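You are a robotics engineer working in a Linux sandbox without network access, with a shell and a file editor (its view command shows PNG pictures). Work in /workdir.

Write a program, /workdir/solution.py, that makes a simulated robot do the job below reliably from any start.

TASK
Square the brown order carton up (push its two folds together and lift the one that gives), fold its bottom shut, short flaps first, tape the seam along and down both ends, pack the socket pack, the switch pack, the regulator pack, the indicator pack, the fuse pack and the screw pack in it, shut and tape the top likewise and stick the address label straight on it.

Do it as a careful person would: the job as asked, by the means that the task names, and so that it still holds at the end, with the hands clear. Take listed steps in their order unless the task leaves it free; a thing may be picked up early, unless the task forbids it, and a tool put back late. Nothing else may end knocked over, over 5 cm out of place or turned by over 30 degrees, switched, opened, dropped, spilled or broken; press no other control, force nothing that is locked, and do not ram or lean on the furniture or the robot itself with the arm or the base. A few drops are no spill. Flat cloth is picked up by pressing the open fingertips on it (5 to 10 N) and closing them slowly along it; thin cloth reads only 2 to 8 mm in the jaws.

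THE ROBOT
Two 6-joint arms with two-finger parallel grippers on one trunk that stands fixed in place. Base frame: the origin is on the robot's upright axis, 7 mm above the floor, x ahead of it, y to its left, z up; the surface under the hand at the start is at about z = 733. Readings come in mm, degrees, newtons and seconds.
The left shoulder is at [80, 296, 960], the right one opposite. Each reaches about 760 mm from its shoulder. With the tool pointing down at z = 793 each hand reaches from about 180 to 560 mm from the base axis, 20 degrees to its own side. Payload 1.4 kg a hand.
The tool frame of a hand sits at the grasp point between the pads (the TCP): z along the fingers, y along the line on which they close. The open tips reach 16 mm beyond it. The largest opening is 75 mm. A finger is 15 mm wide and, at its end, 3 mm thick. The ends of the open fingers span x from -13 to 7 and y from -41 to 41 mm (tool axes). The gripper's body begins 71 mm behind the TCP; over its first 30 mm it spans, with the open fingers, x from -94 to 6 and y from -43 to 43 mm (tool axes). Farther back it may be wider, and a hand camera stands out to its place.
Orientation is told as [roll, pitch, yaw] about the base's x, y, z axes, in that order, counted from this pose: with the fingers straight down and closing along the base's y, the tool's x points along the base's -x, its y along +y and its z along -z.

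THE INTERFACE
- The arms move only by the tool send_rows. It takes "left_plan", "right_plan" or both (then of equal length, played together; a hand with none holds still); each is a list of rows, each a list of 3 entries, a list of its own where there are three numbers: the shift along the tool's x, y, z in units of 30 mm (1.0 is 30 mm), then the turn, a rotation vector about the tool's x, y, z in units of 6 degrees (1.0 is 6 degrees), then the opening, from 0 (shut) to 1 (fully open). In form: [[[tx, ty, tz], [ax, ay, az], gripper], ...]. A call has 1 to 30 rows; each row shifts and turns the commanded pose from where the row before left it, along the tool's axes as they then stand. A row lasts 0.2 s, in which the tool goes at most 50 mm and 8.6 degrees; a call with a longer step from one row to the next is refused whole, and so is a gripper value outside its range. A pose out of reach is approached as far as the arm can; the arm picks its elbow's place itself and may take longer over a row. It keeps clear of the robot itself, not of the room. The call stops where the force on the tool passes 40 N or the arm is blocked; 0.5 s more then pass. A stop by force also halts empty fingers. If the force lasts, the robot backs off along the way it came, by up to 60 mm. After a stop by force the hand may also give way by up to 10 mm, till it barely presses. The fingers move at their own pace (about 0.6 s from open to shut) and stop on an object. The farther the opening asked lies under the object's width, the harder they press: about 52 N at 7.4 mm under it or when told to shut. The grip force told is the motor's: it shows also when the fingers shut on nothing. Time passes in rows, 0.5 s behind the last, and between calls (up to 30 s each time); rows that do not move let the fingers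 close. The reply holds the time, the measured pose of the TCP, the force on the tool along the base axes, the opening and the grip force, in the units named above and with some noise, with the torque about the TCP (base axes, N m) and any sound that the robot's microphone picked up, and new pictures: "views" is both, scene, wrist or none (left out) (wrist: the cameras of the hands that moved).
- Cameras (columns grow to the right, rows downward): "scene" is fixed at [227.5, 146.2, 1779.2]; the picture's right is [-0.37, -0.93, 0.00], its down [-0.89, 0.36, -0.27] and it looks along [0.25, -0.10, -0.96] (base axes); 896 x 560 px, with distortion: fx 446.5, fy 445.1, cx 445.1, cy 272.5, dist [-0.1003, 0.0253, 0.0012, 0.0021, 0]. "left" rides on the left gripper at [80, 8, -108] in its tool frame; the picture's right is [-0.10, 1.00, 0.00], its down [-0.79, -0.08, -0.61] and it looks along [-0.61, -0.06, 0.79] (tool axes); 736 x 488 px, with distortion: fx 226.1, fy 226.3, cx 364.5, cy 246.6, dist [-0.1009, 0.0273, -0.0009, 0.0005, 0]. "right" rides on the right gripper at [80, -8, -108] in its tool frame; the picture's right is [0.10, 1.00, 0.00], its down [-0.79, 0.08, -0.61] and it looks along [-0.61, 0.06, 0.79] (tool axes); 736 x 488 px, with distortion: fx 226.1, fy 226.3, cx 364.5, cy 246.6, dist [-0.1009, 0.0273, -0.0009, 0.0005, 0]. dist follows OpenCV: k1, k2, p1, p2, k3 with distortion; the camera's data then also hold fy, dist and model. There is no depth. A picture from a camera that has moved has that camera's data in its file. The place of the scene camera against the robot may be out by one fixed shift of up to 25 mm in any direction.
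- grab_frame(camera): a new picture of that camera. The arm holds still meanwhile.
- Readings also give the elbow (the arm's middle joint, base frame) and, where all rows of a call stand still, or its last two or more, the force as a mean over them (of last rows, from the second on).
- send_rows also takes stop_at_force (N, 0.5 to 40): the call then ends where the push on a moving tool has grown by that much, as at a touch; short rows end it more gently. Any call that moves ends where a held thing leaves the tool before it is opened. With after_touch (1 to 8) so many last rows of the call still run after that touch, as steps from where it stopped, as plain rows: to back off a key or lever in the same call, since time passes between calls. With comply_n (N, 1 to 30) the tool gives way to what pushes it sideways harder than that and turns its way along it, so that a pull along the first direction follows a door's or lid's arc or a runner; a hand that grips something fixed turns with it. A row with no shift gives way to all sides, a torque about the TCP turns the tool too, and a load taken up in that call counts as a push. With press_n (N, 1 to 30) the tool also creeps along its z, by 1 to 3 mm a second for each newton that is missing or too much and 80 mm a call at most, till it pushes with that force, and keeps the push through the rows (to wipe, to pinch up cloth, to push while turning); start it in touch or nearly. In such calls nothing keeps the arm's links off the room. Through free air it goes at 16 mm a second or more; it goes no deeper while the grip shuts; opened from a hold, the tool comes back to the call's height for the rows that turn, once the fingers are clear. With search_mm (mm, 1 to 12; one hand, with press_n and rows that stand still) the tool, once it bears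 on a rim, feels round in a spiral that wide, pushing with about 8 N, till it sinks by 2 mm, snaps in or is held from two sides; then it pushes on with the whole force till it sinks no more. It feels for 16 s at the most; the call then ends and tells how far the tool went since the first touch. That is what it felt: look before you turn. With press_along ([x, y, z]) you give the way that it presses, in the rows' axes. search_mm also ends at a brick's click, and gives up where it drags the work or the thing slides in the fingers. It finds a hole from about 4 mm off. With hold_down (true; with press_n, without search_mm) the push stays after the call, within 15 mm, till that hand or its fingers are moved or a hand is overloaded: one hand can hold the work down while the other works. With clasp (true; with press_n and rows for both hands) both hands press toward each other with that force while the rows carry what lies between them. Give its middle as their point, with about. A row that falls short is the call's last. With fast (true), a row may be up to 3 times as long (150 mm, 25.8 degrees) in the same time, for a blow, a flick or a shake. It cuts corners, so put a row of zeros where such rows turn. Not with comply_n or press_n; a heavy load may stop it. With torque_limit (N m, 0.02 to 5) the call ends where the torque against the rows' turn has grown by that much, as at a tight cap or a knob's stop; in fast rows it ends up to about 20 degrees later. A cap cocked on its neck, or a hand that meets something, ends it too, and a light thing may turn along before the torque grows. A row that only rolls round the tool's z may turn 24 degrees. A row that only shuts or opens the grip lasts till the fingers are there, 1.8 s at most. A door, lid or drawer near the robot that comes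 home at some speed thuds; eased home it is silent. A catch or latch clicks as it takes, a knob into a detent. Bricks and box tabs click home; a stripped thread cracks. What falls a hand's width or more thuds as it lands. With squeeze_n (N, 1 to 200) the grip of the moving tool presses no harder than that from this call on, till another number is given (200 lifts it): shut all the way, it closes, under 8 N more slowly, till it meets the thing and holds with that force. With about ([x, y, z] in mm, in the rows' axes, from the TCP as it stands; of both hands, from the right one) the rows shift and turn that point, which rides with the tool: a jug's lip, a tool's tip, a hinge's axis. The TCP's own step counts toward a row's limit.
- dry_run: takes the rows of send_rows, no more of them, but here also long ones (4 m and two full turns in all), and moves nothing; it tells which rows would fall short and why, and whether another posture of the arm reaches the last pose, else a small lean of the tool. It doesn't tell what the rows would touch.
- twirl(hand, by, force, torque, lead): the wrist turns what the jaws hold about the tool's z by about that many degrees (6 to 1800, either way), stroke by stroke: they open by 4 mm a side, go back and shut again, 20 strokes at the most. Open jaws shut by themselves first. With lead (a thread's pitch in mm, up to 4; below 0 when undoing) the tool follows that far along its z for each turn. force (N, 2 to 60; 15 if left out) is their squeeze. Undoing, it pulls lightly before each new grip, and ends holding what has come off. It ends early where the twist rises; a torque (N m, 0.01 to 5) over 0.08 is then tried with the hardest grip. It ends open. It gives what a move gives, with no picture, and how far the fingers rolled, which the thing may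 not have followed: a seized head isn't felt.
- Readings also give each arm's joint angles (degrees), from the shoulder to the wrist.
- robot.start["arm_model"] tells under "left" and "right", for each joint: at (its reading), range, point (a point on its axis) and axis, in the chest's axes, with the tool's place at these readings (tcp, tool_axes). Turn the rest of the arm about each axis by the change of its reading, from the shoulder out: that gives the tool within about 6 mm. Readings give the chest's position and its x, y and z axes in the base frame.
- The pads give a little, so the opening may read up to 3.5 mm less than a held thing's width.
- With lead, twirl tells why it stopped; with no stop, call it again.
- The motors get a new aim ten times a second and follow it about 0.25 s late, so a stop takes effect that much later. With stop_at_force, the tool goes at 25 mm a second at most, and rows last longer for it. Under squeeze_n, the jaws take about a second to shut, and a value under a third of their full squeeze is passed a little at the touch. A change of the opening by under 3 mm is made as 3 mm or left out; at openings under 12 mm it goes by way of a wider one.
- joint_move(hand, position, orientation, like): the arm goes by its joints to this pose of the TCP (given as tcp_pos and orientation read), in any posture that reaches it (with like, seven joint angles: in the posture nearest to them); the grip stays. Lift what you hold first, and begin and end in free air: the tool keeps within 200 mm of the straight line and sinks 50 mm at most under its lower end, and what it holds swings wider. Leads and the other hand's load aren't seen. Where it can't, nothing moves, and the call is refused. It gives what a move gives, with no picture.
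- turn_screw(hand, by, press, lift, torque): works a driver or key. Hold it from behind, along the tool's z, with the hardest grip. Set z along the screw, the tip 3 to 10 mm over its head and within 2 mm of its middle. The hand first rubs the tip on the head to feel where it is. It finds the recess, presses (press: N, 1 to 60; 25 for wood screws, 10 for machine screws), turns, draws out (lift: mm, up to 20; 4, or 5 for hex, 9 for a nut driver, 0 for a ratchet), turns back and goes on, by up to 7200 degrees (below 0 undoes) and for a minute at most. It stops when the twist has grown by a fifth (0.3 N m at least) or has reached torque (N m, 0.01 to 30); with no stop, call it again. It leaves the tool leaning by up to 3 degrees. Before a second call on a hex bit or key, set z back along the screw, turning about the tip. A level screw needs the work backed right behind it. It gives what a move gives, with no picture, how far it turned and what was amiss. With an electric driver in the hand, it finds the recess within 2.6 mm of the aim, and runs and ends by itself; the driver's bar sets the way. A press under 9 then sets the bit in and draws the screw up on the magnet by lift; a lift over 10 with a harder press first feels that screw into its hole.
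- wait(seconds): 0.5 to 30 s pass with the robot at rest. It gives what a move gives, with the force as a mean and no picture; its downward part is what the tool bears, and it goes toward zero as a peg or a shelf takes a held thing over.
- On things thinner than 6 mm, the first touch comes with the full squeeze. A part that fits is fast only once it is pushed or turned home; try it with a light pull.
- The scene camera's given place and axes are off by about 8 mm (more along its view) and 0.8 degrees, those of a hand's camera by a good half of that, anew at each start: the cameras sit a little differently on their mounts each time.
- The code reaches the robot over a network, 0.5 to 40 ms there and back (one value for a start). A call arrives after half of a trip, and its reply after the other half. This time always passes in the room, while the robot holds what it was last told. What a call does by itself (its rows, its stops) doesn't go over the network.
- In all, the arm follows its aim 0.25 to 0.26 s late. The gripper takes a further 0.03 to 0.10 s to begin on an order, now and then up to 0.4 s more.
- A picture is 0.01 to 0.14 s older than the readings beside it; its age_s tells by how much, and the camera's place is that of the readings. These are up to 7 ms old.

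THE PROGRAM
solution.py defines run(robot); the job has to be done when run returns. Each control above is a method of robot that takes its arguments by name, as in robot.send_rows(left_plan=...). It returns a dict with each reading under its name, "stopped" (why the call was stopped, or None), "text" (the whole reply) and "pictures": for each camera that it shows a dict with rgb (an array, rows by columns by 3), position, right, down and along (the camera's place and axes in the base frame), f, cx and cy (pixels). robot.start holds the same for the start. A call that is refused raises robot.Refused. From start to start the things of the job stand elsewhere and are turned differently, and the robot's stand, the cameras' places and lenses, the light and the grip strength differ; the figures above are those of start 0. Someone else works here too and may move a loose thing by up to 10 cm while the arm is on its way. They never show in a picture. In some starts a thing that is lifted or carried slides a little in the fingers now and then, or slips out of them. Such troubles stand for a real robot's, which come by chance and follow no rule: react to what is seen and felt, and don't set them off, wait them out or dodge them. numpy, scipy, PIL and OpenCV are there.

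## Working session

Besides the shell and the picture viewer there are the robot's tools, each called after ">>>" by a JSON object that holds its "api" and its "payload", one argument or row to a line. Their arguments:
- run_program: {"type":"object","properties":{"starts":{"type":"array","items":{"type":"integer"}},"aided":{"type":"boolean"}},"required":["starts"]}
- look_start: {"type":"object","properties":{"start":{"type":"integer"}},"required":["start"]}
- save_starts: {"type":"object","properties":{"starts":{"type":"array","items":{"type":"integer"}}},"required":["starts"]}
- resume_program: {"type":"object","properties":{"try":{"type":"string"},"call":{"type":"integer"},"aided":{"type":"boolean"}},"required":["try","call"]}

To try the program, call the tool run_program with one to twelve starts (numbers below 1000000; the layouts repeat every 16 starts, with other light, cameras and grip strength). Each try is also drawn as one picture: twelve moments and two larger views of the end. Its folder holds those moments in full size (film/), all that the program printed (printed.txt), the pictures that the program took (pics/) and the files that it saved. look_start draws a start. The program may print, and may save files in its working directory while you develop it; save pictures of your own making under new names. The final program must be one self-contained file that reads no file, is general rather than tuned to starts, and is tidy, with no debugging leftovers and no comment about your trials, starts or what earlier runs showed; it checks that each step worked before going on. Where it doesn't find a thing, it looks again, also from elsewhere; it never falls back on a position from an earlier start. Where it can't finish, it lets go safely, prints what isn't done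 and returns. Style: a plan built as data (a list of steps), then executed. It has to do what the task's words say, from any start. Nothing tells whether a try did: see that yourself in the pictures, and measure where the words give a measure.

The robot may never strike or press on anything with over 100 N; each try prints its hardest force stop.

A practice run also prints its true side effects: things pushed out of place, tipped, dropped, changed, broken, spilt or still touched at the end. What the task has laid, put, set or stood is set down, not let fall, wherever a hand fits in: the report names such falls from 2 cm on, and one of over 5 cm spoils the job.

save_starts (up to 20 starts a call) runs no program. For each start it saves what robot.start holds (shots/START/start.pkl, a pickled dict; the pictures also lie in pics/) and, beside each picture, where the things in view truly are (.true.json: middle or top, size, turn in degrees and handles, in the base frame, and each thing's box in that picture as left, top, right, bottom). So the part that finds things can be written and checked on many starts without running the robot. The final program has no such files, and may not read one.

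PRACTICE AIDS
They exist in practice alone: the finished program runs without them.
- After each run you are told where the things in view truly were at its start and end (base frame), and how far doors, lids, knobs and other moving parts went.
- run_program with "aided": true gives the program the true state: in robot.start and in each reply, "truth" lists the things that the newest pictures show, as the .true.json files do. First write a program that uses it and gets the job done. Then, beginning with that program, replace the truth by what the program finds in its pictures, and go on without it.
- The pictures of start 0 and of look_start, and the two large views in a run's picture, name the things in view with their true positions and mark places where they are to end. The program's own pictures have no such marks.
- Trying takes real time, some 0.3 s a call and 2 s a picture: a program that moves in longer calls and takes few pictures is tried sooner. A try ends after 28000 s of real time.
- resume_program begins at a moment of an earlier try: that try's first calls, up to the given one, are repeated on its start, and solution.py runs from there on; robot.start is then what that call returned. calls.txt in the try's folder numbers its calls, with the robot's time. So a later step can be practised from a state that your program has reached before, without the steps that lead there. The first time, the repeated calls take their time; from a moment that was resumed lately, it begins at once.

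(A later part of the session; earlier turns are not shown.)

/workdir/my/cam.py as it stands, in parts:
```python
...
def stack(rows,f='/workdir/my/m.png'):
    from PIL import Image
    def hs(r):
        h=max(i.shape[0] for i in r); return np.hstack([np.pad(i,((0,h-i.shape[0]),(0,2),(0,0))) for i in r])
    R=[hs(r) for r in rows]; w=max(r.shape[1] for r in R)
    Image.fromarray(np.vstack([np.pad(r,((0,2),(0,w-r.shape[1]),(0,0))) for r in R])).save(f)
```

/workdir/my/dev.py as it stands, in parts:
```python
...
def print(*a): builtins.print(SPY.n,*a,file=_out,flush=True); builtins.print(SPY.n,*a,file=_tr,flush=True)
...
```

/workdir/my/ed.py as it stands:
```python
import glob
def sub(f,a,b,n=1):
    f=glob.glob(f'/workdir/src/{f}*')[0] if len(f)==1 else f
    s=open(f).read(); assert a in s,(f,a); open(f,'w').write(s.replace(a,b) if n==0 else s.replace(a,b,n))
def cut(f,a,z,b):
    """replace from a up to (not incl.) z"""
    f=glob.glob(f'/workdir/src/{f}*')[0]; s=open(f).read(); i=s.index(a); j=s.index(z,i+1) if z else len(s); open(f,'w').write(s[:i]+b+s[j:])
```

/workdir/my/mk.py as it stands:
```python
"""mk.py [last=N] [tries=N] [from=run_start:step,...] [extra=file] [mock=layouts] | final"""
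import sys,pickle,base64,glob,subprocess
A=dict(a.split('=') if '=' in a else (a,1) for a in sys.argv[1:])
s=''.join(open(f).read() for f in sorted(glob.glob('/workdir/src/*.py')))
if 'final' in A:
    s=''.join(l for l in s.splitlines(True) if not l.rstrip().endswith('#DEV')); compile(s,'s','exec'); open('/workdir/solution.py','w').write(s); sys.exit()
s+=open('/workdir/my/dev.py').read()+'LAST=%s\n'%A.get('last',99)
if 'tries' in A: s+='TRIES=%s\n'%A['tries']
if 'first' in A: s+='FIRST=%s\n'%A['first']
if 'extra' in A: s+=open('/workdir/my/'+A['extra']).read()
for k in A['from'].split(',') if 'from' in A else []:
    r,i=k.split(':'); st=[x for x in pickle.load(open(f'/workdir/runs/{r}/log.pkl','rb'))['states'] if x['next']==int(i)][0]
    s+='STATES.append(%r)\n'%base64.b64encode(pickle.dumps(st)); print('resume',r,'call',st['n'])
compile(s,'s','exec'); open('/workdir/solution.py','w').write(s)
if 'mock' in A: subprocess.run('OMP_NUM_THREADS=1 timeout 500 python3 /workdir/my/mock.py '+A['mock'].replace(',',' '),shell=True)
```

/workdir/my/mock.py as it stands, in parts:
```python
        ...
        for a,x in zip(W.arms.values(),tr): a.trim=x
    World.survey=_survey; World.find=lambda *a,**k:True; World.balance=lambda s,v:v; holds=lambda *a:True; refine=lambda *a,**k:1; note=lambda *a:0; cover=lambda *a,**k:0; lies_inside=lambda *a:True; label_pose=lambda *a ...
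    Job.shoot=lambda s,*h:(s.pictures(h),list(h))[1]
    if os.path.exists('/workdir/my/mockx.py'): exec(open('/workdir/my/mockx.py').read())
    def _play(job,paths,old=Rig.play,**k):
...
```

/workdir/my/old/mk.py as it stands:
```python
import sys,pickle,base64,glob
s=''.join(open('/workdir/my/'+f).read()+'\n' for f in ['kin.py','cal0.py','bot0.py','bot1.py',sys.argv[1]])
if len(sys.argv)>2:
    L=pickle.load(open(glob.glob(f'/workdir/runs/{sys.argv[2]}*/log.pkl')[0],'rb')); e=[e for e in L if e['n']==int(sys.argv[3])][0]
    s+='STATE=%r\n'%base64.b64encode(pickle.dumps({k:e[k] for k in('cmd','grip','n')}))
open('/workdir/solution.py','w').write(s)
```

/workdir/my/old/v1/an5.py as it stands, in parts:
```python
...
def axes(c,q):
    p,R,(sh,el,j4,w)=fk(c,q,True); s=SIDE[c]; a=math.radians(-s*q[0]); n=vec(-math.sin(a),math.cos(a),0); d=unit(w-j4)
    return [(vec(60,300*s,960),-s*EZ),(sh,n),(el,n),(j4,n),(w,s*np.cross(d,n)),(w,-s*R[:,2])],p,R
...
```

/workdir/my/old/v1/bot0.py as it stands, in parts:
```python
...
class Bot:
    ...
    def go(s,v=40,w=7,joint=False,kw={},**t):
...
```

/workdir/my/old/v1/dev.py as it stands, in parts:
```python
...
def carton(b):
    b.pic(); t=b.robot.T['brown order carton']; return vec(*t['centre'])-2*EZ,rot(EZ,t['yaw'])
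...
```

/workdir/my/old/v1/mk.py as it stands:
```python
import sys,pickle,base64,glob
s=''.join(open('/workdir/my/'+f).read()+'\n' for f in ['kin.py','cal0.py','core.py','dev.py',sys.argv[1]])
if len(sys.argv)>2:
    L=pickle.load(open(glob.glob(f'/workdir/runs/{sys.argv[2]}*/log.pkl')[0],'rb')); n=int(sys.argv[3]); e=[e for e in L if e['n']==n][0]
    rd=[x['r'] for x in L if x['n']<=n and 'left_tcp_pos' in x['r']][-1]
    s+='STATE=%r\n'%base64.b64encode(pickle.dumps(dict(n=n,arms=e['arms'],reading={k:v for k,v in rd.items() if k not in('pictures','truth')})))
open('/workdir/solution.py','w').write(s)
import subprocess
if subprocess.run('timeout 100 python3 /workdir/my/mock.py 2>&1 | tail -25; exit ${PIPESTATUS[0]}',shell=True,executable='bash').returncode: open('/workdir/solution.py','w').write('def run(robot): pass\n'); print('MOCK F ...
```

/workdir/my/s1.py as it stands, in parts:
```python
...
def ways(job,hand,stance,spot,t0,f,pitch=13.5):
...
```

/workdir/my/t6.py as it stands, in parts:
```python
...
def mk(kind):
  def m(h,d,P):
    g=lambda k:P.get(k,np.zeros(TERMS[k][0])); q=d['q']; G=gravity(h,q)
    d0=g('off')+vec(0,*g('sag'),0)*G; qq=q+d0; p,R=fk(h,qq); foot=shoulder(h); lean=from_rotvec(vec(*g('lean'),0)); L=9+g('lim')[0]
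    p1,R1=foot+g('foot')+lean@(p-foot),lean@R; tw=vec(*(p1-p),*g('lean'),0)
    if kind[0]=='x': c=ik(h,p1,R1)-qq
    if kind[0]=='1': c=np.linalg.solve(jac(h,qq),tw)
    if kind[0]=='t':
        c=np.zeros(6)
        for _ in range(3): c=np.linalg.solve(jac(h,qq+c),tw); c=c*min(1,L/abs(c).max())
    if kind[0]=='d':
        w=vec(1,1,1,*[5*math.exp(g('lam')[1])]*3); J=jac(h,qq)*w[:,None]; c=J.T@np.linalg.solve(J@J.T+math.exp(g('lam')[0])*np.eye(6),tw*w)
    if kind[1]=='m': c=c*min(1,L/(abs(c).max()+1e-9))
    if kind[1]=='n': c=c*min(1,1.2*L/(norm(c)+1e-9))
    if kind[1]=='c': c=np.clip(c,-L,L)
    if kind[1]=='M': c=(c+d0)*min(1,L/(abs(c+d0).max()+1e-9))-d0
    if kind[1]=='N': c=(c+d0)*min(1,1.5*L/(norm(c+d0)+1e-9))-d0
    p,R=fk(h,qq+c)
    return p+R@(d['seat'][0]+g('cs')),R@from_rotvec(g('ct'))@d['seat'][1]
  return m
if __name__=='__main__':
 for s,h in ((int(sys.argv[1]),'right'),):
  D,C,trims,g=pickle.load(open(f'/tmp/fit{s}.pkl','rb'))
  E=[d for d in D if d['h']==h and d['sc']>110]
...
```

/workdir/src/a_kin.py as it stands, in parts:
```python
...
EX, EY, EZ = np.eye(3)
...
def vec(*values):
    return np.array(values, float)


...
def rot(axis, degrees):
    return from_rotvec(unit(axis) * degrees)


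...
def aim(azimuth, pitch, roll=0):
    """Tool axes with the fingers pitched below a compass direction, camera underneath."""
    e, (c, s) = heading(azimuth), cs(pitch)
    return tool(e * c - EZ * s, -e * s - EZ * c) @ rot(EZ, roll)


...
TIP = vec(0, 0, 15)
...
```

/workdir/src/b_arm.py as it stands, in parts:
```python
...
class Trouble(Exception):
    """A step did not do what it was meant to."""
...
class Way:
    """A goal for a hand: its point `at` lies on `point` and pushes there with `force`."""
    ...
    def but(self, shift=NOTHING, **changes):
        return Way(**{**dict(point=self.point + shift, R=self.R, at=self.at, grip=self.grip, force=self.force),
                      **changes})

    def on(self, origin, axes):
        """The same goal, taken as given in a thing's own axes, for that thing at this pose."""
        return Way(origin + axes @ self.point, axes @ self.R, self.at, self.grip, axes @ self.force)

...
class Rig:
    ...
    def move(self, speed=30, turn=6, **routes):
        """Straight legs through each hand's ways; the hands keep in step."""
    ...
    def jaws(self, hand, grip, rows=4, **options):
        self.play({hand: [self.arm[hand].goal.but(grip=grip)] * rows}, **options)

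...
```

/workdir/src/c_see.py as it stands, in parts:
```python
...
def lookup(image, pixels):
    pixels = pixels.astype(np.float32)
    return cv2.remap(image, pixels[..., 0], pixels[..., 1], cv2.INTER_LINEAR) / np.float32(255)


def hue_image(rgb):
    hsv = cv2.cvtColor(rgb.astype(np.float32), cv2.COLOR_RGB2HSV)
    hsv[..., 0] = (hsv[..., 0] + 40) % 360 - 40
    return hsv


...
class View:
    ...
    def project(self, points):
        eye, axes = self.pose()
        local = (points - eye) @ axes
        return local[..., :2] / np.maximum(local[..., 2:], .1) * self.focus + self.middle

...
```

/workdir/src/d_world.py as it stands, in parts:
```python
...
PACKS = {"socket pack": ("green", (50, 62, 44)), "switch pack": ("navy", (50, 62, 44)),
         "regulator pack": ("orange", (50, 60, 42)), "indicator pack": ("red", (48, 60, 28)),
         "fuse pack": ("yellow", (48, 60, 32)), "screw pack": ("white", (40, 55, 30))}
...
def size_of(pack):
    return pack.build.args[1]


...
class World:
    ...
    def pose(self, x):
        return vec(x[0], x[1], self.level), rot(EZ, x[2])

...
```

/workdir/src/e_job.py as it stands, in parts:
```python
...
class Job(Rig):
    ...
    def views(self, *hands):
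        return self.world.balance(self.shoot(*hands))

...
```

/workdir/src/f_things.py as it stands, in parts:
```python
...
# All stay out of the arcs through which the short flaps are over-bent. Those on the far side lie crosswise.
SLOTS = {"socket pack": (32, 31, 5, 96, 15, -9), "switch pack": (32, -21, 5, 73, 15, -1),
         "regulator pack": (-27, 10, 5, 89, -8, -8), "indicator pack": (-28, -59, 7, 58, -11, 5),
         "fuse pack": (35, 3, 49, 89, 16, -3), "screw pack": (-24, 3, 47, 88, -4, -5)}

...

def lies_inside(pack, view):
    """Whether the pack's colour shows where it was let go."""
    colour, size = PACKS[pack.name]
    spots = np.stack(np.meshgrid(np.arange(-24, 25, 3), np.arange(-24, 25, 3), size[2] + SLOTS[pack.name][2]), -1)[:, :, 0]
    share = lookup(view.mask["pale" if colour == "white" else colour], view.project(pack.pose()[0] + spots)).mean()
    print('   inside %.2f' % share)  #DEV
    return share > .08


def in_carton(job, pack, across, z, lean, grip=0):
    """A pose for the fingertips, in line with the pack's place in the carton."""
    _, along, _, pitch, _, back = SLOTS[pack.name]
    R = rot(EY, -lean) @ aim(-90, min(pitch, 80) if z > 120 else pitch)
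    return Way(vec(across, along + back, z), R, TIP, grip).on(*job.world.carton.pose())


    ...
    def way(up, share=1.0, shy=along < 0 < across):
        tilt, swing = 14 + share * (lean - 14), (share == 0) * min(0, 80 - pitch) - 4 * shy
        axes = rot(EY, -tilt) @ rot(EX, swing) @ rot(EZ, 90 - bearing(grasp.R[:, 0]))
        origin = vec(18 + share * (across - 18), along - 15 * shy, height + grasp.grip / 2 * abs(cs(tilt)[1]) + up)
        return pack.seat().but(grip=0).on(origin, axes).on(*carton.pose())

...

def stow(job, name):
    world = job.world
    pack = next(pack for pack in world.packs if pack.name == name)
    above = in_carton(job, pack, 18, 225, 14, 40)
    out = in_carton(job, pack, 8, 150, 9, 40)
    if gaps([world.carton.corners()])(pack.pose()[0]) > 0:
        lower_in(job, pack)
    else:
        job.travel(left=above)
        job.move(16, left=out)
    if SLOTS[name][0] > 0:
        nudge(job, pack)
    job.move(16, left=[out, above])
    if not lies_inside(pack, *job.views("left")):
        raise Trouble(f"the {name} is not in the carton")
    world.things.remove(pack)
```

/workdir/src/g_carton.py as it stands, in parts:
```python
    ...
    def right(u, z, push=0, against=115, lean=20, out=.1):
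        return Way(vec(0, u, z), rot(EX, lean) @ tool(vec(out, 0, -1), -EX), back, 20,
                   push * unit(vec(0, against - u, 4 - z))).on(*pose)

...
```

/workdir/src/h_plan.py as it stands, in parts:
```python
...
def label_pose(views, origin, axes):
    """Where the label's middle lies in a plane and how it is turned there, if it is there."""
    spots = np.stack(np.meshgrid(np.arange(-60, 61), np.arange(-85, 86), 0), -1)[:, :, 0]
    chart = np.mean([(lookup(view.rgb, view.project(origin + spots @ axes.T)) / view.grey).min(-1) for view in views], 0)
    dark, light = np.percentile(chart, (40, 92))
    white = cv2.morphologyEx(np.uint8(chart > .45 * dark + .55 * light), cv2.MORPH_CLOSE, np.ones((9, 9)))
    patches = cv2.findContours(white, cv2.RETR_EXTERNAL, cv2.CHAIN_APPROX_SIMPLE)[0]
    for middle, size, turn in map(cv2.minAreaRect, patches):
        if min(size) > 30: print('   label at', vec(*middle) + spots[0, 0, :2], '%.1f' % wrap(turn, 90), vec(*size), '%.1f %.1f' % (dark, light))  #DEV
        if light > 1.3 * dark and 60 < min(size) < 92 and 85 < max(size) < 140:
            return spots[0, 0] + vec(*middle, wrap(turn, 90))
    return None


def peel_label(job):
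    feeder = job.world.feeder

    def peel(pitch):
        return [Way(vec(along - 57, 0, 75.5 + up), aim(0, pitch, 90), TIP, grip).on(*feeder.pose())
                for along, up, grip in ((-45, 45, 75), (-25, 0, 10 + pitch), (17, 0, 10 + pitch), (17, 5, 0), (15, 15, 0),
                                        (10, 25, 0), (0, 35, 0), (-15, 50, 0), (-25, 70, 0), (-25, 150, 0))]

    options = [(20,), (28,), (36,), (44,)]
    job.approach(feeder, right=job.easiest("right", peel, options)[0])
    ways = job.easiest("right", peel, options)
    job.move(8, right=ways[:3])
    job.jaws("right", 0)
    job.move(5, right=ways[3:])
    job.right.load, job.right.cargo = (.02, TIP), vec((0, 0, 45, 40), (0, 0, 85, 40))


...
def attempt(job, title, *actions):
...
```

```bash
cd /workdir/my && cat > /tmp/e.py <<'E'
import sys; sys.path.insert(0,'/workdir/my')
from ed import *
sub('c','''def hue_image(rgb):''','''def patch(across, along, z=0):
    """Points a millimetre apart that fill a level rectangle of these half sides; a row for each step along."""
    return np.stack(np.meshgrid(np.arange(-across, across + 1), np.arange(-along, along + 1), z), -1)[:, :, 0]


def hue_image(rgb):''')
sub('h','np.stack(np.meshgrid(np.arange(-60, 61), np.arange(-85, 86), 0), -1)[:, :, 0]','patch(60, 85)')
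sub('f','(32, 31, 5, 96, 15, -9), "switch pack": (32, -21,','(32, 33, 5, 96, 15, -9), "switch pack": (32, -17,')
sub('f','"fuse pack": (35, 3, 49, 89, 16, -3), "screw pack": (-24, 3,','"fuse pack": (35, 1, 49, 89, 16, -3), "screw pack": (-24, 2,')
cut('f','def lies_inside','def in_carton','''def shows(pack, view, spots):
    colour = PACKS[pack.name][0]
    return lookup(view.mask["pale" if colour == "white" else colour], view.project(spots))


def lies_inside(pack, view):
    """Whether the pack's colour shows where it was let go."""
    share = shows(pack, view, pack.pose()[0] + patch(24, 24, SLOTS[pack.name][2] + size_of(pack)[2])).mean()
    print('   inside %.2f' % share)  #DEV
    return share > .08


def off_middle(job, pack, view):
    """How far from the middle of the carton's length the pack lies."""
    (origin, axes), (across, _, height, *_) = job.world.carton.pose(), SLOTS[pack.name]
    spots = patch(18, 100, height + size_of(pack)[2] / 2) + 1.2 * across * EX
    rows = spots[shows(pack, view, origin + spots @ axes.T).mean(1) > .25, 0, 1]
    return np.median(rows) + 2 if len(rows) > 20 else 0


''')
sub('f','''def stow(job, name):''','''def centre(job, pack, off):
    """Pushes a pack of the upper layer back to the middle of the carton's length, out of the short flaps' way."""
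    across, _, height, _, lean, _ = SLOTS[pack.name]
    side, size = np.sign(off), PACKS[pack.name][1]
    end = vec(.9 * across, side * (size[across < 0] / 2 + 11), height + size[2])
    R = rot(EY, -lean / 2) @ aim(-90, 82 + 20 * side)
    job.jaws("left", 0)
    job.move(8, left=[Way(end + (0, side * away, up), R, TIP, 0).on(*job.world.carton.pose())
                      for away, up in ((0, 35), (abs(off) + 6, 12), (abs(off) + 6, -14), (0, -14), (6, -10), (0, 35))])


def stow(job, name):''')
cut('f','''    job.move(16, left=[out, above])
    if not lies''',None,'''    for _ in range(3):
        job.move(16, left=[out, above])
        view, = job.views("left")
        if not lies_inside(pack, view):
            raise Trouble(f"the {name} is not in the carton")
        off = off_middle(job, pack, view)
        print('   off', off)  #DEV
        if SLOTS[name][2] < 40 or not 7 < abs(off) < 32:
            break
        job.move(16, left=out)
        centre(job, pack, off)
    job.move(16, left=above)
    world.things.remove(pack)
''')
sub('h','''(17, 0, 10 + pitch), (17, 5, 0), (15, 15, 0),
                                        (10, 25, 0), (0, 35, 0)''','''(15, 2, 10 + pitch), (15, 6, 0), (13, 15, 0),
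                                        (9, 25, 0), (0, 35, 0)''')
sub('h','''    job.jaws("right", 0)
    job.move(5, right=ways[3:])''','''    if not attempt(job, "pinch the label", lambda job: job.jaws("right", 0)) or job.right.width > 4:
        job.move(3, right=ways[2].but(-7 * ways[2].R[:, 2], grip=job.right.width + 4))
        job.jaws("right", 0)
    job.move(5, right=ways[3:])''')
sub('/workdir/my/mock.py','lies_inside=lambda *a:True;','lies_inside=lambda *a:True; _offs=itertools.cycle((20,-20,0)); off_middle=lambda j,p,v:next(_offs) if SLOTS[p.name][2]>40 else 0;')
E
python3 /tmp/e.py && cat mock.py | head -60; python3 mk.py tries=4 mock=2,11
```

```text
"""Flow mock: beliefs are true, arms follow their goals."""
import sys,os,pickle,resource,time
src=open('/workdir/solution.py').read()
for L in [int(a) for a in sys.argv[1:]]:
    os.makedirs(f'/tmp/mock{L}',exist_ok=True); os.chdir(f'/tmp/mock{L}')
    exec(compile(src,'/workdir/solution.py','exec')); STATES=[]; TRIES=1; VERBOSE=os.environ.get('V')
    def to_rpy(R): M=R@DOWN; return [bearing((M[2,2],M[2,1])),-math.degrees(math.asin(np.clip(M[2,0],-1,1))),bearing(M[:,0])]
    class Mock:
        class Refused(Exception): pass
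        def __init__(s): s.start=pickle.load(open(f'/workdir/shots/{L}/start.pkl','rb')); s.r=dict(s.start,stopped=None,text='',pictures={}); s.r.pop('truth',0); s.start=dict(s.r)
        def send_rows(s,**k):
            for h,a in SPY.job.arm.items():
                for t,r,g in k.get(h+'_plan',[]):
                    assert np.linalg.norm(t)*30<=50 and np.linalg.norm(r)*6<=8.6; s.r[h+'_grip_width']=g*75
                if h+'_plan' in k:
                    q=a.q_goal+(ik(h,*a.sent)-a.q_goal)*FLEX/(1+FLEX); p,R=fk(h,q)
                    if h=='right' and norm(a.goal.force)>14: p=p+10*unit(a.goal.force)
                    s.r[h+'_tcp_pos'],s.r[h+'_orientation']=p.tolist(),to_rpy(R); n=len(k[h+'_plan'])
            return s.wait(.2*n+.5)
        def wait(s,seconds): s.r['time']+=seconds; SPY.job.heard='rip,'*18+'snap'; return dict(s.r)
        def joint_move(s,**k): return s.wait(1)
    def _survey(W,views):
        W.level,X,tr,W.board.x,W.corner=pickle.load(open(f'/tmp/cal{L}.pkl','rb'))
        for t,x in zip(W.things,X): t.x=x
        for a,x in zip(W.arms.values(),tr): a.trim=x
    World.survey=_survey; World.find=lambda *a,**k:True; World.balance=lambda s,v:v; holds=lambda *a:True; refine=lambda *a,**k:1; note=lambda *a:0; cover=lambda *a,**k:0; lies_inside=lambda *a:True; _offs=itertools.cycle((20,-20,0)); off_middle=lambda j,p,v:next(_offs) if SLOTS[p.name][2]>40 else 0; label_pose=lambda *a:NOTHING
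    Job.shoot=lambda s,*h:(s.pictures(h),list(h))[1]
    if os.path.exists('/workdir/my/mockx.py'): exec(open('/workdir/my/mockx.py').read())
    def _play(job,paths,old=Rig.play,**k):
        if SPY.step:
            W=job.world; S={'body':Scene([BODY]),'wall':Scene(W.solids()[:1]),'table':Scene([W.tabletop(0,900,-1700,0,-60,0)]),**{t.name:Scene([s for _,s in t.parts()]) for t in W.things+[W.board] if not t.holder and not(t is W.carton and make_plan()[SPY.step][1] in(fold_flaps,square_up,bring_carton,roll_over))}}; worst={}
            for i in range(max(map(len,paths.values()))):
                B={h:a.balls(paths[h][min(i,len(paths[h])-1)] if h in paths else a.goal) for h,a in job.arm.items()}
                v={'hands':apart(*B.values())-10}
                for h in paths:
                    w=paths[h][min(i,len(paths[h])-1)]; q=job.arm[h].joints(w); v[h[0]+'-guard']=job.arm[h].leeway(q+job.arm[h].strain(q,w),w.grip)
                    for n,sc in S.items():
                        if sc.room(B[h][4:ARM_BALLS])<2: j=min(range(4,ARM_BALLS),key=lambda j:sc.room(B[h][j:j+1])); v[f'{h[0]}{j}-{n}']=sc.room(B[h][j:j+1])
                for n,x in v.items(): worst[n]=min(worst.get(n,99),x)
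            bad={n:round(x) for n,x in worst.items() if x<2 and n not in('r6-tape gun','r7-tape gun','l4-carton')}
            seen=job.__dict__.setdefault('bad',{}); bad={n:x for n,x in bad.items() if x<seen.get((SPY.step,n),9)-2}; seen.update({(SPY.step,n):x for n,x in bad.items()})
            if bad: print('  !near',*['%s %d'%k for k in sorted(bad.items(),key=lambda k:k[1])[:3]])
        return old(job,paths,**k)
    Rig.play=_play
    try: run(Mock())
    finally:
        step=''; builtins.print('--- layout',L); shown=0
        for l in open('out.txt'):
            l=l.rstrip().split(' ',1)[1]
            if l.startswith('=='): step=l.split()[1]
            if (os.environ.get('V') or not l.startswith(('== ','   ','  stage')) or step=='end') and shown<int(os.environ.get('N',30)): builtins.print(step,l[:170]); shown+=1
--- layout 2
1   park [296 -472 84]
1   high r 129
9   !route right -1 (0, 3, 10, 1) [13, 66] [182 -203 1141]
15   !near r4-carton -15
15   slot [49, 32, 29, 2, 2, 2] 21 [39 39 94 36 103 -49]
15   !near l17-carton 2
15   !near l20-carton -2
16   slot [59, 38, 3, 3, -4, -4] 27 [36 32 106 18 84 -54]
16   !near l17-carton -4
17   slot [48, 29, 19, 3, -2, -7] 21 [37 46 81 57 83 -52]
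17   !near l20-carton -7
18   slot [65, 11, 11, 2, -3, -8] 32 [32 40 96 31 57 -51]
18   !near l20-carton -8
19   slot [52, 19, 15, 12, 12, 12] 22 [40 35 92 37 99 -50]
19   !near l17-carton -3
20   slot [53, 18, 15, 11, 11, 11] 23 [39 41 83 56 85 -50]
20   !near l17-carton -1 l8-carton -1
23   !route right -3 (0, 3, 11, 1) [32, 67] [182 -203 1141]
27   high r 129
end == end t1217 real 27
--- layout 11
1   park [400 -282 291]
1   high r 128
4   draw regulator pack [669 586 17]
4   draw screw pack [713 487 -84]
9   !route right -2 (0, 3, 13, 1) [32, 67] [207 -193 1139]
15   !near r4-carton -15
15   slot [45, 32, 29, 2, 2, 2] 19 [37 46 84 40 105 -55]
15   !near l17-carton 2
15   !near l20-carton -1
16   slot [48, 38, 3, 3, -4, -4] 22 [34 38 97 22 85 -59]
16   !near l17-carton -4
17   slot [43, 29, 19, 2, -3, -8] 18 [35 54 67 63 86 -57]
17   !near l20-carton -8
18   slot [58, 11, 11, 0, -5, -10] 27 [30 47 84 38 58 -56]
18   !near l20-carton -10
19   slot [46, 19, 15, 12, 12, 12] 19 [37 42 82 41 100 -56]
19   !near l17-carton -3
20   slot [47, 18, 15, 11, 11, 11] 20 [36 48 71 61 87 -55]
20   !near l17-carton -1 l8-carton -1
23   !route right -2 (0, 3, 13, 1) [32, 67] [207 -193 1139]
27   high r 128
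end == end t1229 real 27
```

```bash
cd /workdir/my && cat > x6.py <<'E'

def before(job,i):
    if i==19:
        k=int(job.world.feeder.x[0])
        for n,s in (("fuse pack",1 if k%2 else -1),("screw pack",1 if k//2%2 else -1)):
            v=list(SLOTS[n]); v[1]+=13*s; SLOTS[n]=tuple(v); print('  !offset',n,13*s)
E
python3 mk.py tries=4 extra=x6.py mock=5 | tail -12
```

```text
18   slot [65, 11, 11, 2, -3, -8] 32 [32 41 95 31 55 -50]
18   !near l20-carton -8
19   !offset fuse pack 13
19   !offset screw pack 13
19   slot [54, 28, 28, 9, 4, -1] 23 [38 34 94 36 96 -51]
19   !near l17-carton -1
20   slot [55, 28, 15, 2, -2, -2] 24 [37 40 85 55 83 -52]
20   !near l17-carton -2
20   !near l8-carton -1
23   !route right -2 (0, 3, 12, 1) [32, 67] [186 -196 1138]
27   high r 128
end == end t1250 real 26
```

>>> {"api": "run_program", "payload": {
  "starts": [61,62,63,64,65,66,67,68,69,71,72,75],
  "aided": true
}}

```text
start 61: the program ran to its end; ended at 1413 s after 590 calls; force stops 0; side effects: none; picture: runs/086_start61/film.png
truly, at the start (base frame, mm): brown order carton middle [488.0, 120.0, 746.0], turned -68.0 degrees; socket pack middle [436.0, 344.0, 766.0], turned -138.0 degrees; brown order carton inside top [445.0, 102.0, 823.0], turned -68.0 degrees; switch pack middle [364.0, 438.0, 766.0], turned -46.0 degrees; regulator pack middle [443.0, 534.0, 765.0], turned 169.0 degrees; indicator pack middle [466.0, 441.0, 758.0], turned -59.0 degrees; fuse pack middle [709.0, 97.0, 760.0], turned 106.0 degrees; screw pack middle [559.0, 454.0, 759.0], turned 176.0 degrees; address label middle [536.0, -347.0, 819.0], turned -81.0 degrees; brown order carton front bottom flap middle [404.0, 86.0, 746.0], turned to 0.0 degrees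 (shut 90.0, open 0.0); brown order carton left bottom flap middle [394.0, 120.0, 752.0], turned to 0.0 degrees (shut 90.0, open 0.0); brown order carton back bottom flap middle [459.0, -53.0, 755.0], turned to 0.0 degrees (shut 90.0, open 0.0); brown order carton left wall middle [475.0, 152.0, 752.0], turned to 2.0 degrees (shut 90.0, open 0.0); brown order carton back wall middle [544.0, -20.0, 755.0], turned to 178.0 degrees (shut 90.0, open 0.0); brown order carton left top flap middle [557.0, 185.0, 752.0], turned to 0.0 degrees (shut 90.0, open 0.0); brown order carton front top flap middle [573.0, 154.0, 746.0], turned to 0.0 degrees (shut 90.0, open 0.0)
truly, at the end (base frame, mm): brown order carton middle [505.0, 15.0, 799.0], turned -92.0 degrees; address label middle [455.0, 19.0, 854.0], turned -2.0 degrees; label feeder middle [561.0, -343.0, 782.0], turned -81.0 degrees; brown order carton left top flap middle [432.0, 91.0, 848.0], turned to 90.0 degrees (shut 90.0, open 0.0); brown order carton left wall middle [433.0, 129.0, 799.0], turned to 89.1 degrees (shut 90.0, open 0.0); brown order carton right top flap middle [425.0, -56.0, 846.0], turned to 92.8 degrees (shut 90.0, open 0.0); brown order carton right wall middle [424.0, -94.0, 799.0], turned to 89.1 degrees (shut 90.0, open 0.0); red tape gun middle [553.0, -185.0, 773.0], turned 3.0 degrees; brown order carton back top flap middle [390.0, 18.0, 852.0], turned to 90.2 degrees (shut 90.0, open 0.0); brown order carton front top flap middle [467.0, 17.0, 852.0], turned to 90.3 degrees (shut 90.0, open 0.0); brown order carton back wall middle [352.0, 19.0, 799.0], turned to 90.9 degrees (shut 90.0, open 0.0)
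truly, parts that move: brown order carton front bottom flap turns from 90 (shut) to 0 (open) degrees: 0 at the start, 0 to 90.4 on the way, 90 at the end; brown order carton left bottom flap turns from 90 (shut) to 0 (open) degrees: 0 at the start, 0 to 151.3 on the way, 89.7 at the end; brown order carton back bottom flap turns from 90 (shut) to 0 (open) degrees: 0 at the start, 0 to 90.4 on the way, 90 at the end; brown order carton left wall turns from 90 (shut) to 0 (open) degrees: 2 at the start, 2 to 135 on the way, 89.1 at the end; brown order carton back wall turns from 90 (shut) to 0 (open) degrees: 178 at the start, 45 to 178 on the way, 90.9 at the end; brown order carton left top flap turns from 90 (shut) to 0 (open) degrees: 0 at the start, -1.5 to 133.6 on the way, 90 at the end; brown order carton front top flap turns from 90 (shut) to 0 (open) degrees: 0 at the start, -0.3 to 90.4 on the way, 90.3 at the end; brown order carton right bottom flap turns from 90 (shut) to 0 (open) degrees: -0 at the start, -0 to 151.6 on the way, 89.7 at the end

start 62: the program ran to its end; ended at 1544 s after 641 calls; force stops 0; side effects: fuse pack was let fall 2 cm into its place; picture: runs/086_start62/film.png
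truly, at the start (base frame, mm): brown order carton middle [449.0, 106.0, 746.0], turned -86.0 degrees; socket pack middle [414.0, 280.0, 766.0], turned -98.0 degrees; brown order carton inside top [402.0, 102.0, 822.0], turned -86.0 degrees; switch pack middle [490.0, 369.0, 766.0], turned -117.0 degrees; regulator pack middle [629.0, 290.0, 765.0], turned -155.0 degrees; indicator pack middle [432.0, 571.0, 758.0], turned -173.0 degrees; fuse pack middle [601.0, 383.0, 760.0], turned -119.0 degrees; screw pack middle [749.0, 438.0, 759.0], turned 49.0 degrees; address label middle [509.0, -388.0, 819.0], turned -107.0 degrees; brown order carton back bottom flap middle [369.0, -50.0, 755.0], turned to 0.0 degrees (shut 90.0, open 0.0); brown order carton right bottom flap middle [376.0, -85.0, 748.0], turned to -0.0 degrees (shut 90.0, open 0.0); brown order carton front bottom flap middle [358.0, 99.0, 746.0], turned to 0.0 degrees (shut 90.0, open 0.0); brown order carton left bottom flap middle [359.0, 134.0, 752.0], turned to 0.0 degrees (shut 90.0, open 0.0); brown order carton back wall middle [460.0, -44.0, 755.0], turned to 178.0 degrees (shut 90.0, open 0.0); brown order carton left wall middle [447.0, 141.0, 752.0], turned to 2.0 degrees (shut 90.0, open 0.0); brown order carton back top flap middle [551.0, -37.0, 755.0], turned to 0.0 degrees (shut 90.0, open 0.0)
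truly, at the end (base frame, mm): brown order carton middle [490.0, -8.0, 799.0], turned -98.0 degrees; address label middle [439.0, 1.0, 854.0], turned -7.0 degrees; label feeder middle [533.0, -395.0, 781.0], turned -107.0 degrees; brown order carton left top flap middle [425.0, 73.0, 848.0], turned to 90.0 degrees (shut 90.0, open 0.0); brown order carton left wall middle [429.0, 111.0, 799.0], turned to 88.1 degrees (shut 90.0, open 0.0); brown order carton right top flap middle [403.0, -73.0, 846.0], turned to 92.3 degrees (shut 90.0, open 0.0); brown order carton right wall middle [399.0, -111.0, 799.0], turned to 88.1 degrees (shut 90.0, open 0.0); red tape gun middle [578.0, -207.0, 773.0], turned 1.0 degrees; brown order carton back top flap middle [375.0, 2.0, 852.0], turned to 90.2 degrees (shut 90.0, open 0.0); brown order carton front top flap middle [453.0, -3.0, 852.0], turned to 90.3 degrees (shut 90.0, open 0.0); brown order carton back wall middle [338.0, 7.0, 799.0], turned to 91.9 degrees (shut 90.0, open 0.0)
truly, parts that move: brown order carton back bottom flap turns from 90 (shut) to 0 (open) degrees: 0 at the start, 0 to 90.4 on the way, 90 at the end; brown order carton right bottom flap turns from 90 (shut) to 0 (open) degrees: -0 at the start, -0 to 150.6 on the way, 89.7 at the end; brown order carton front bottom flap turns from 90 (shut) to 0 (open) degrees: 0 at the start, 0 to 90.3 on the way, 90 at the end; brown order carton left bottom flap turns from 90 (shut) to 0 (open) degrees: 0 at the start, 0 to 148 on the way, 89.7 at the end; brown order carton back wall turns from 90 (shut) to 0 (open) degrees: 178 at the start, 45 to 178 on the way, 91.9 at the end; brown order carton left wall turns from 90 (shut) to 0 (open) degrees: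 2 at the start, 2 to 135 on the way, 88.1 at the end; brown order carton back top flap turns from 90 (shut) to 0 (open) degrees: 0 at the start, 0 to 90.4 on the way, 90.2 at the end; brown order carton left top flap turns from 90 (shut) to 0 (open) degrees: 0 at the start, -1.5 to 133.5 on the way, 90 at the end

start 63: the program ran to its end; ended at 796 s after 332 calls; force stops 0; side effects: none; picture: runs/086_start63/film.png
truly, at the start (base frame, mm): brown order carton middle [382.0, 189.0, 744.0], turned -46.0 degrees; socket pack middle [372.0, 440.0, 764.0], turned -16.0 degrees; brown order carton inside top [348.0, 156.0, 821.0], turned -46.0 degrees; switch pack middle [262.0, 466.0, 764.0], turned 74.0 degrees; regulator pack middle [414.0, 578.0, 763.0], turned -13.0 degrees; indicator pack middle [479.0, 477.0, 756.0], turned 143.0 degrees; fuse pack middle [529.0, 336.0, 758.0], turned 17.0 degrees; screw pack middle [584.0, 464.0, 757.0], turned 50.0 degrees; address label middle [469.0, -323.0, 817.0], turned -95.0 degrees; brown order carton front bottom flap middle [317.0, 125.0, 744.0], turned to 0.0 degrees (shut 90.0, open 0.0); brown order carton left bottom flap middle [295.0, 153.0, 750.0], turned to 0.0 degrees (shut 90.0, open 0.0); brown order carton back bottom flap middle [421.0, 18.0, 753.0], turned to 0.0 degrees (shut 90.0, open 0.0); brown order carton left wall middle [357.0, 214.0, 750.0], turned to 2.0 degrees (shut 90.0, open 0.0); brown order carton back wall middle [487.0, 82.0, 753.0], turned to 178.0 degrees (shut 90.0, open 0.0); brown order carton left top flap middle [420.0, 275.0, 750.0], turned to 0.0 degrees (shut 90.0, open 0.0); red tape gun middle [531.0, -103.0, 771.0], turned 17.0 degrees
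truly, at the end (base frame, mm): brown order carton middle [475.0, 140.0, 797.0], turned -94.0 degrees; socket pack middle [443.0, 183.0, 772.0], turned -93.0 degrees; brown order carton inside top [398.0, 145.0, 750.0], turned -94.0 degrees; switch pack middle [441.0, 133.0, 768.0], turned -93.0 degrees; regulator pack middle [414.0, 578.0, 763.0], turned -13.0 degrees; indicator pack middle [479.0, 477.0, 756.0], turned 143.0 degrees; fuse pack middle [398.0, 681.0, 758.0], turned -42.0 degrees; screw pack middle [567.0, 302.0, 757.0], turned 0.0 degrees; address label middle [469.0, -323.0, 817.0], turned -95.0 degrees; brown order carton front top flap middle [474.0, 140.0, 888.0], turned to 0.3 degrees (shut 90.0, open 0.0); brown order carton right top flap middle [391.0, 30.0, 885.0], turned to -0.6 degrees (shut 90.0, open 0.0); brown order carton back top flap middle [322.0, 144.0, 888.0], turned to 1.3 degrees (shut 90.0, open 0.0); brown order carton left top flap middle [405.0, 255.0, 885.0], turned to -1.5 degrees (shut 90.0, open 0.0); brown order carton right wall middle [390.0, 31.0, 797.0], turned to 87.5 degrees (shut 90.0, open 0.0); brown order carton back wall middle [321.0, 144.0, 797.0], turned to 92.5 degrees (shut 90.0, open 0.0); brown order carton left wall middle [405.0, 254.0, 797.0], turned to 87.5 degrees (shut 90.0, open 0.0)
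truly, parts that move: brown order carton front bottom flap turns from 90 (shut) to 0 (open) degrees: 0 at the start, 0 to 90.4 on the way, 90.2 at the end; brown order carton left bottom flap turns from 90 (shut) to 0 (open) degrees: 0 at the start, 0 to 153.1 on the way, 89.9 at the end; brown order carton back bottom flap turns from 90 (shut) to 0 (open) degrees: 0 at the start, 0 to 90.4 on the way, 90.2 at the end; brown order carton left wall turns from 90 (shut) to 0 (open) degrees: 2 at the start, 2 to 135 on the way, 87.5 at the end; brown order carton back wall turns from 90 (shut) to 0 (open) degrees: 178 at the start, 45 to 178 on the way, 92.5 at the end; brown order carton left top flap turns from 90 (shut) to 0 (open) degrees: 0 at the start, -1.5 to 0 on the way, -1.5 at the end; brown order carton front top flap turns from 90 (shut) to 0 (open) degrees: 0 at the start, -0.3 to 0.8 on the way, 0.3 at the end; brown order carton back top flap turns from 90 (shut) to 0 (open) degrees: 0 at the start, 0 to 1.3 on the way, 1.3 at the end

start 64: the program ran to its end; ended at 1553 s after 650 calls; force stops 0; side effects: none; picture: runs/086_start64/film.png
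truly, at the start (base frame, mm): brown order carton middle [371.0, 13.0, 735.0], turned -99.0 degrees; socket pack middle [683.0, 281.0, 755.0], turned 1.0 degrees; brown order carton inside top [325.0, 21.0, 811.0], turned -99.0 degrees; switch pack middle [332.0, 279.0, 755.0], turned -162.0 degrees; regulator pack middle [335.0, 189.0, 754.0], turned -93.0 degrees; indicator pack middle [407.0, 377.0, 747.0], turned -108.0 degrees; fuse pack middle [540.0, 165.0, 749.0], turned 12.0 degrees; screw pack middle [500.0, 303.0, 748.0], turned -99.0 degrees; address label middle [388.0, -504.0, 808.0], turned -93.0 degrees; brown order carton back wall middle [348.0, -135.0, 744.0], turned to 178.0 degrees (shut 90.0, open 0.0); brown order carton back bottom flap middle [257.0, -120.0, 744.0], turned to 0.0 degrees (shut 90.0, open 0.0); brown order carton front bottom flap middle [281.0, 28.0, 735.0], turned to 0.0 degrees (shut 90.0, open 0.0); brown order carton back top flap middle [438.0, -149.0, 744.0], turned to 0.0 degrees (shut 90.0, open 0.0); brown order carton left wall middle [377.0, 48.0, 741.0], turned to 2.0 degrees (shut 90.0, open 0.0); brown order carton left bottom flap middle [290.0, 62.0, 741.0], turned to 0.0 degrees (shut 90.0, open 0.0); brown order carton front top flap middle [461.0, -1.0, 735.0], turned to 0.0 degrees (shut 90.0, open 0.0)
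truly, at the end (base frame, mm): brown order carton middle [486.0, -10.0, 788.0], turned -95.0 degrees; address label middle [434.0, -3.0, 843.0], turned -5.0 degrees; red tape gun middle [442.0, -311.0, 762.0], turned -18.0 degrees; label feeder middle [414.0, -505.0, 770.0], turned -93.0 degrees; brown order carton left top flap middle [416.0, 69.0, 837.0], turned to 90.0 degrees (shut 90.0, open 0.0); brown order carton right top flap middle [402.0, -77.0, 837.0], turned to 90.8 degrees (shut 90.0, open 0.0); brown order carton left wall middle [419.0, 108.0, 788.0], turned to 89.2 degrees (shut 90.0, open 0.0); brown order carton right wall middle [399.0, -115.0, 788.0], turned to 89.2 degrees (shut 90.0, open 0.0); brown order carton back top flap middle [370.0, -1.0, 841.0], turned to 90.2 degrees (shut 90.0, open 0.0); brown order carton front top flap middle [448.0, -6.0, 841.0], turned to 90.3 degrees (shut 90.0, open 0.0); brown order carton back wall middle [332.0, 2.0, 788.0], turned to 90.8 degrees (shut 90.0, open 0.0)
truly, parts that move: brown order carton back wall turns from 90 (shut) to 0 (open) degrees: 178 at the start, 45 to 178 on the way, 90.8 at the end; brown order carton back bottom flap turns from 90 (shut) to 0 (open) degrees: 0 at the start, 0 to 90.4 on the way, 90 at the end; brown order carton front bottom flap turns from 90 (shut) to 0 (open) degrees: 0 at the start, 0 to 90.4 on the way, 90 at the end; brown order carton back top flap turns from 90 (shut) to 0 (open) degrees: 0 at the start, 0 to 90.4 on the way, 90.2 at the end; brown order carton left wall turns from 90 (shut) to 0 (open) degrees: 2 at the start, 2 to 135 on the way, 89.2 at the end; brown order carton left bottom flap turns from 90 (shut) to 0 (open) degrees: 0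 at the start, 0 to 150.3 on the way, 89.7 at the end; brown order carton front top flap turns from 90 (shut) to 0 (open) degrees: 0 at the start, 0 to 90.4 on the way, 90.3 at the end; brown order carton left top flap turns from 90 (shut) to 0 (open) degrees: 0 at the start, -1.5 to 133.5 on the way, 90 at the end

start 65: the program ran to its end; ended at 2017 s after 901 calls; force stops 0; side effects: none; picture: runs/086_start65/film.png
truly, at the start (base frame, mm): brown order carton middle [482.0, 87.0, 745.0], turned -107.0 degrees; socket pack middle [334.0, 183.0, 765.0], turned -130.0 degrees; brown order carton inside top [437.0, 101.0, 822.0], turned -107.0 degrees; switch pack middle [494.0, 296.0, 765.0], turned -165.0 degrees; regulator pack middle [672.0, 69.0, 764.0], turned 118.0 degrees; indicator pack middle [610.0, 266.0, 757.0], turned -176.0 degrees; fuse pack middle [698.0, 334.0, 759.0], turned 173.0 degrees; screw pack middle [688.0, -26.0, 758.0], turned -125.0 degrees; address label middle [605.0, -518.0, 818.0], turned -98.0 degrees; brown order carton left bottom flap middle [408.0, 146.0, 751.0], turned to 0.0 degrees (shut 90.0, open 0.0); brown order carton front bottom flap middle [394.0, 114.0, 745.0], turned to 0.0 degrees (shut 90.0, open 0.0); brown order carton back bottom flap middle [350.0, -29.0, 754.0], turned to 0.0 degrees (shut 90.0, open 0.0); brown order carton left wall middle [492.0, 121.0, 751.0], turned to 2.0 degrees (shut 90.0, open 0.0); brown order carton back wall middle [438.0, -56.0, 754.0], turned to 178.0 degrees (shut 90.0, open 0.0); brown order carton left top flap middle [576.0, 95.0, 751.0], turned to 0.0 degrees (shut 90.0, open 0.0); brown order carton back top flap middle [525.0, -83.0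, 754.0], turned to 0.0 degrees (shut 90.0, open 0.0)
truly, at the end (base frame, mm): brown order carton middle [484.0, -3.0, 798.0], turned -95.0 degrees; address label middle [434.0, 4.0, 853.0], turned -4.0 degrees; red tape gun middle [482.0, -356.0, 772.0], turned 1.0 degrees; brown order carton right top flap middle [400.0, -73.0, 847.0], turned to 90.2 degrees (shut 90.0, open 0.0); brown order carton right wall middle [398.0, -111.0, 798.0], turned to 87.4 degrees (shut 90.0, open 0.0); brown order carton left top flap middle [415.0, 74.0, 846.0], turned to 91.9 degrees (shut 90.0, open 0.0); brown order carton left wall middle [416.0, 112.0, 798.0], turned to 87.4 degrees (shut 90.0, open 0.0); label feeder middle [631.0, -522.0, 781.0], turned -98.0 degrees; brown order carton back top flap middle [369.0, 0.0, 851.0], turned to 90.2 degrees (shut 90.0, open 0.0); brown order carton front top flap middle [446.0, 1.0, 851.0], turned to 90.3 degrees (shut 90.0, open 0.0); brown order carton back wall middle [331.0, 3.0, 798.0], turned to 92.6 degrees (shut 90.0, open 0.0)
truly, parts that move: brown order carton left bottom flap turns from 90 (shut) to 0 (open) degrees: 0 at the start, 0 to 152.5 on the way, 89.7 at the end; brown order carton front bottom flap turns from 90 (shut) to 0 (open) degrees: 0 at the start, 0 to 90.4 on the way, 90 at the end; brown order carton back bottom flap turns from 90 (shut) to 0 (open) degrees: 0 at the start, 0 to 90.4 on the way, 90 at the end; brown order carton left wall turns from 90 (shut) to 0 (open) degrees: 2 at the start, 2 to 135 on the way, 87.4 at the end; brown order carton back wall turns from 90 (shut) to 0 (open) degrees: 178 at the start, 45 to 178 on the way, 92.6 at the end; brown order carton left top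 flap turns from 90 (shut) to 0 (open) degrees: 0 at the start, -1.5 to 151.9 on the way, 91.9 at the end; brown order carton back top flap turns from 90 (shut) to 0 (open) degrees: 0 at the start, 0 to 90.3 on the way, 90.2 at the end; brown order carton front top flap turns from 90 (shut) to 0 (open) degrees: 0 at the start, 0 to 90.4 on the way, 90.3 at the end

start 66: the program ran to its end; ended at 1505 s after 642 calls; force stops 0; side effects: none; picture: runs/086_start66/film.png
truly, at the start (base frame, mm): socket pack middle [487.0, 476.0, 772.0], turned 13.0 degrees; brown order carton inside top [378.0, 129.0, 828.0], turned -97.0 degrees; switch pack middle [324.0, 330.0, 772.0], turned -52.0 degrees; regulator pack middle [586.0, 477.0, 771.0], turned 158.0 degrees; indicator pack middle [660.0, 334.0, 764.0], turned 102.0 degrees; fuse pack middle [452.0, 341.0, 766.0], turned -84.0 degrees; screw pack middle [613.0, 162.0, 765.0], turned -1.0 degrees; address label middle [439.0, -387.0, 825.0], turned -97.0 degrees; label feeder middle [464.0, -390.0, 787.0], turned -97.0 degrees; red tape gun middle [386.0, -230.0, 779.0], turned -7.0 degrees; brown order carton left bottom flap middle [342.0, 168.0, 758.0], turned to 0.0 degrees (shut 90.0, open 0.0); brown order carton front bottom flap middle [334.0, 134.0, 752.0], turned to 0.0 degrees (shut 90.0, open 0.0); brown order carton left wall middle [429.0, 158.0, 758.0], turned to 2.0 degrees (shut 90.0, open 0.0); brown order carton left top flap middle [515.0, 147.0, 758.0], turned to 0.0 degrees (shut 90.0, open 0.0); brown order carton right bottom flap middle [316.0, -50.0, 754.0], turned to -0.0 degrees (shut 90.0, open 0.0); brown order carton right wall middle [402.0, -61.0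, 754.0], turned to 2.0 degrees (shut 90.0, open 0.0)
truly, at the end (base frame, mm): brown order carton middle [484.0, 0.0, 805.0], turned -95.0 degrees; address label middle [433.0, 8.0, 860.0], turned -5.0 degrees; label feeder middle [464.0, -390.0, 787.0], turned -97.0 degrees; red tape gun middle [385.0, -228.0, 779.0], turned -7.0 degrees; brown order carton left top flap middle [415.0, 77.0, 853.0], turned to 90.8 degrees (shut 90.0, open 0.0); brown order carton left wall middle [417.0, 115.0, 805.0], turned to 87.4 degrees (shut 90.0, open 0.0); brown order carton right top flap middle [399.0, -70.0, 854.0], turned to 90.0 degrees (shut 90.0, open 0.0); brown order carton right wall middle [397.0, -108.0, 805.0], turned to 87.4 degrees (shut 90.0, open 0.0); brown order carton back top flap middle [368.0, 4.0, 858.0], turned to 90.2 degrees (shut 90.0, open 0.0); brown order carton front top flap middle [446.0, 3.0, 858.0], turned to 90.3 degrees (shut 90.0, open 0.0); brown order carton back wall middle [330.0, 7.0, 805.0], turned to 92.6 degrees (shut 90.0, open 0.0)
truly, parts that move: brown order carton left bottom flap turns from 90 (shut) to 0 (open) degrees: 0 at the start, 0 to 149.6 on the way, 89.7 at the end; brown order carton front bottom flap turns from 90 (shut) to 0 (open) degrees: 0 at the start, 0 to 90.3 on the way, 90 at the end; brown order carton left wall turns from 90 (shut) to 0 (open) degrees: 2 at the start, 2 to 135 on the way, 87.4 at the end; brown order carton left top flap turns from 90 (shut) to 0 (open) degrees: 0 at the start, -1.5 to 149.9 on the way, 90.8 at the end; brown order carton right bottom flap turns from 90 (shut) to 0 (open) degrees: -0 at the start, -0 to 151.4 on the way, 89.7 at the end; brown order carton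 right wall turns from 90 (shut) to 0 (open) degrees: 2 at the start, 2 to 90.8 on the way, 87.4 at the end; brown order carton front top flap turns from 90 (shut) to 0 (open) degrees: 0 at the start, 0 to 90.3 on the way, 90.3 at the end; brown order carton back bottom flap turns from 90 (shut) to 0 (open) degrees: 0 at the start, 0 to 90.4 on the way, 90 at the end

start 67: the program ran to its end; ended at 1464 s after 622 calls; force stops 0; side effects: none; picture: runs/086_start67/film.png
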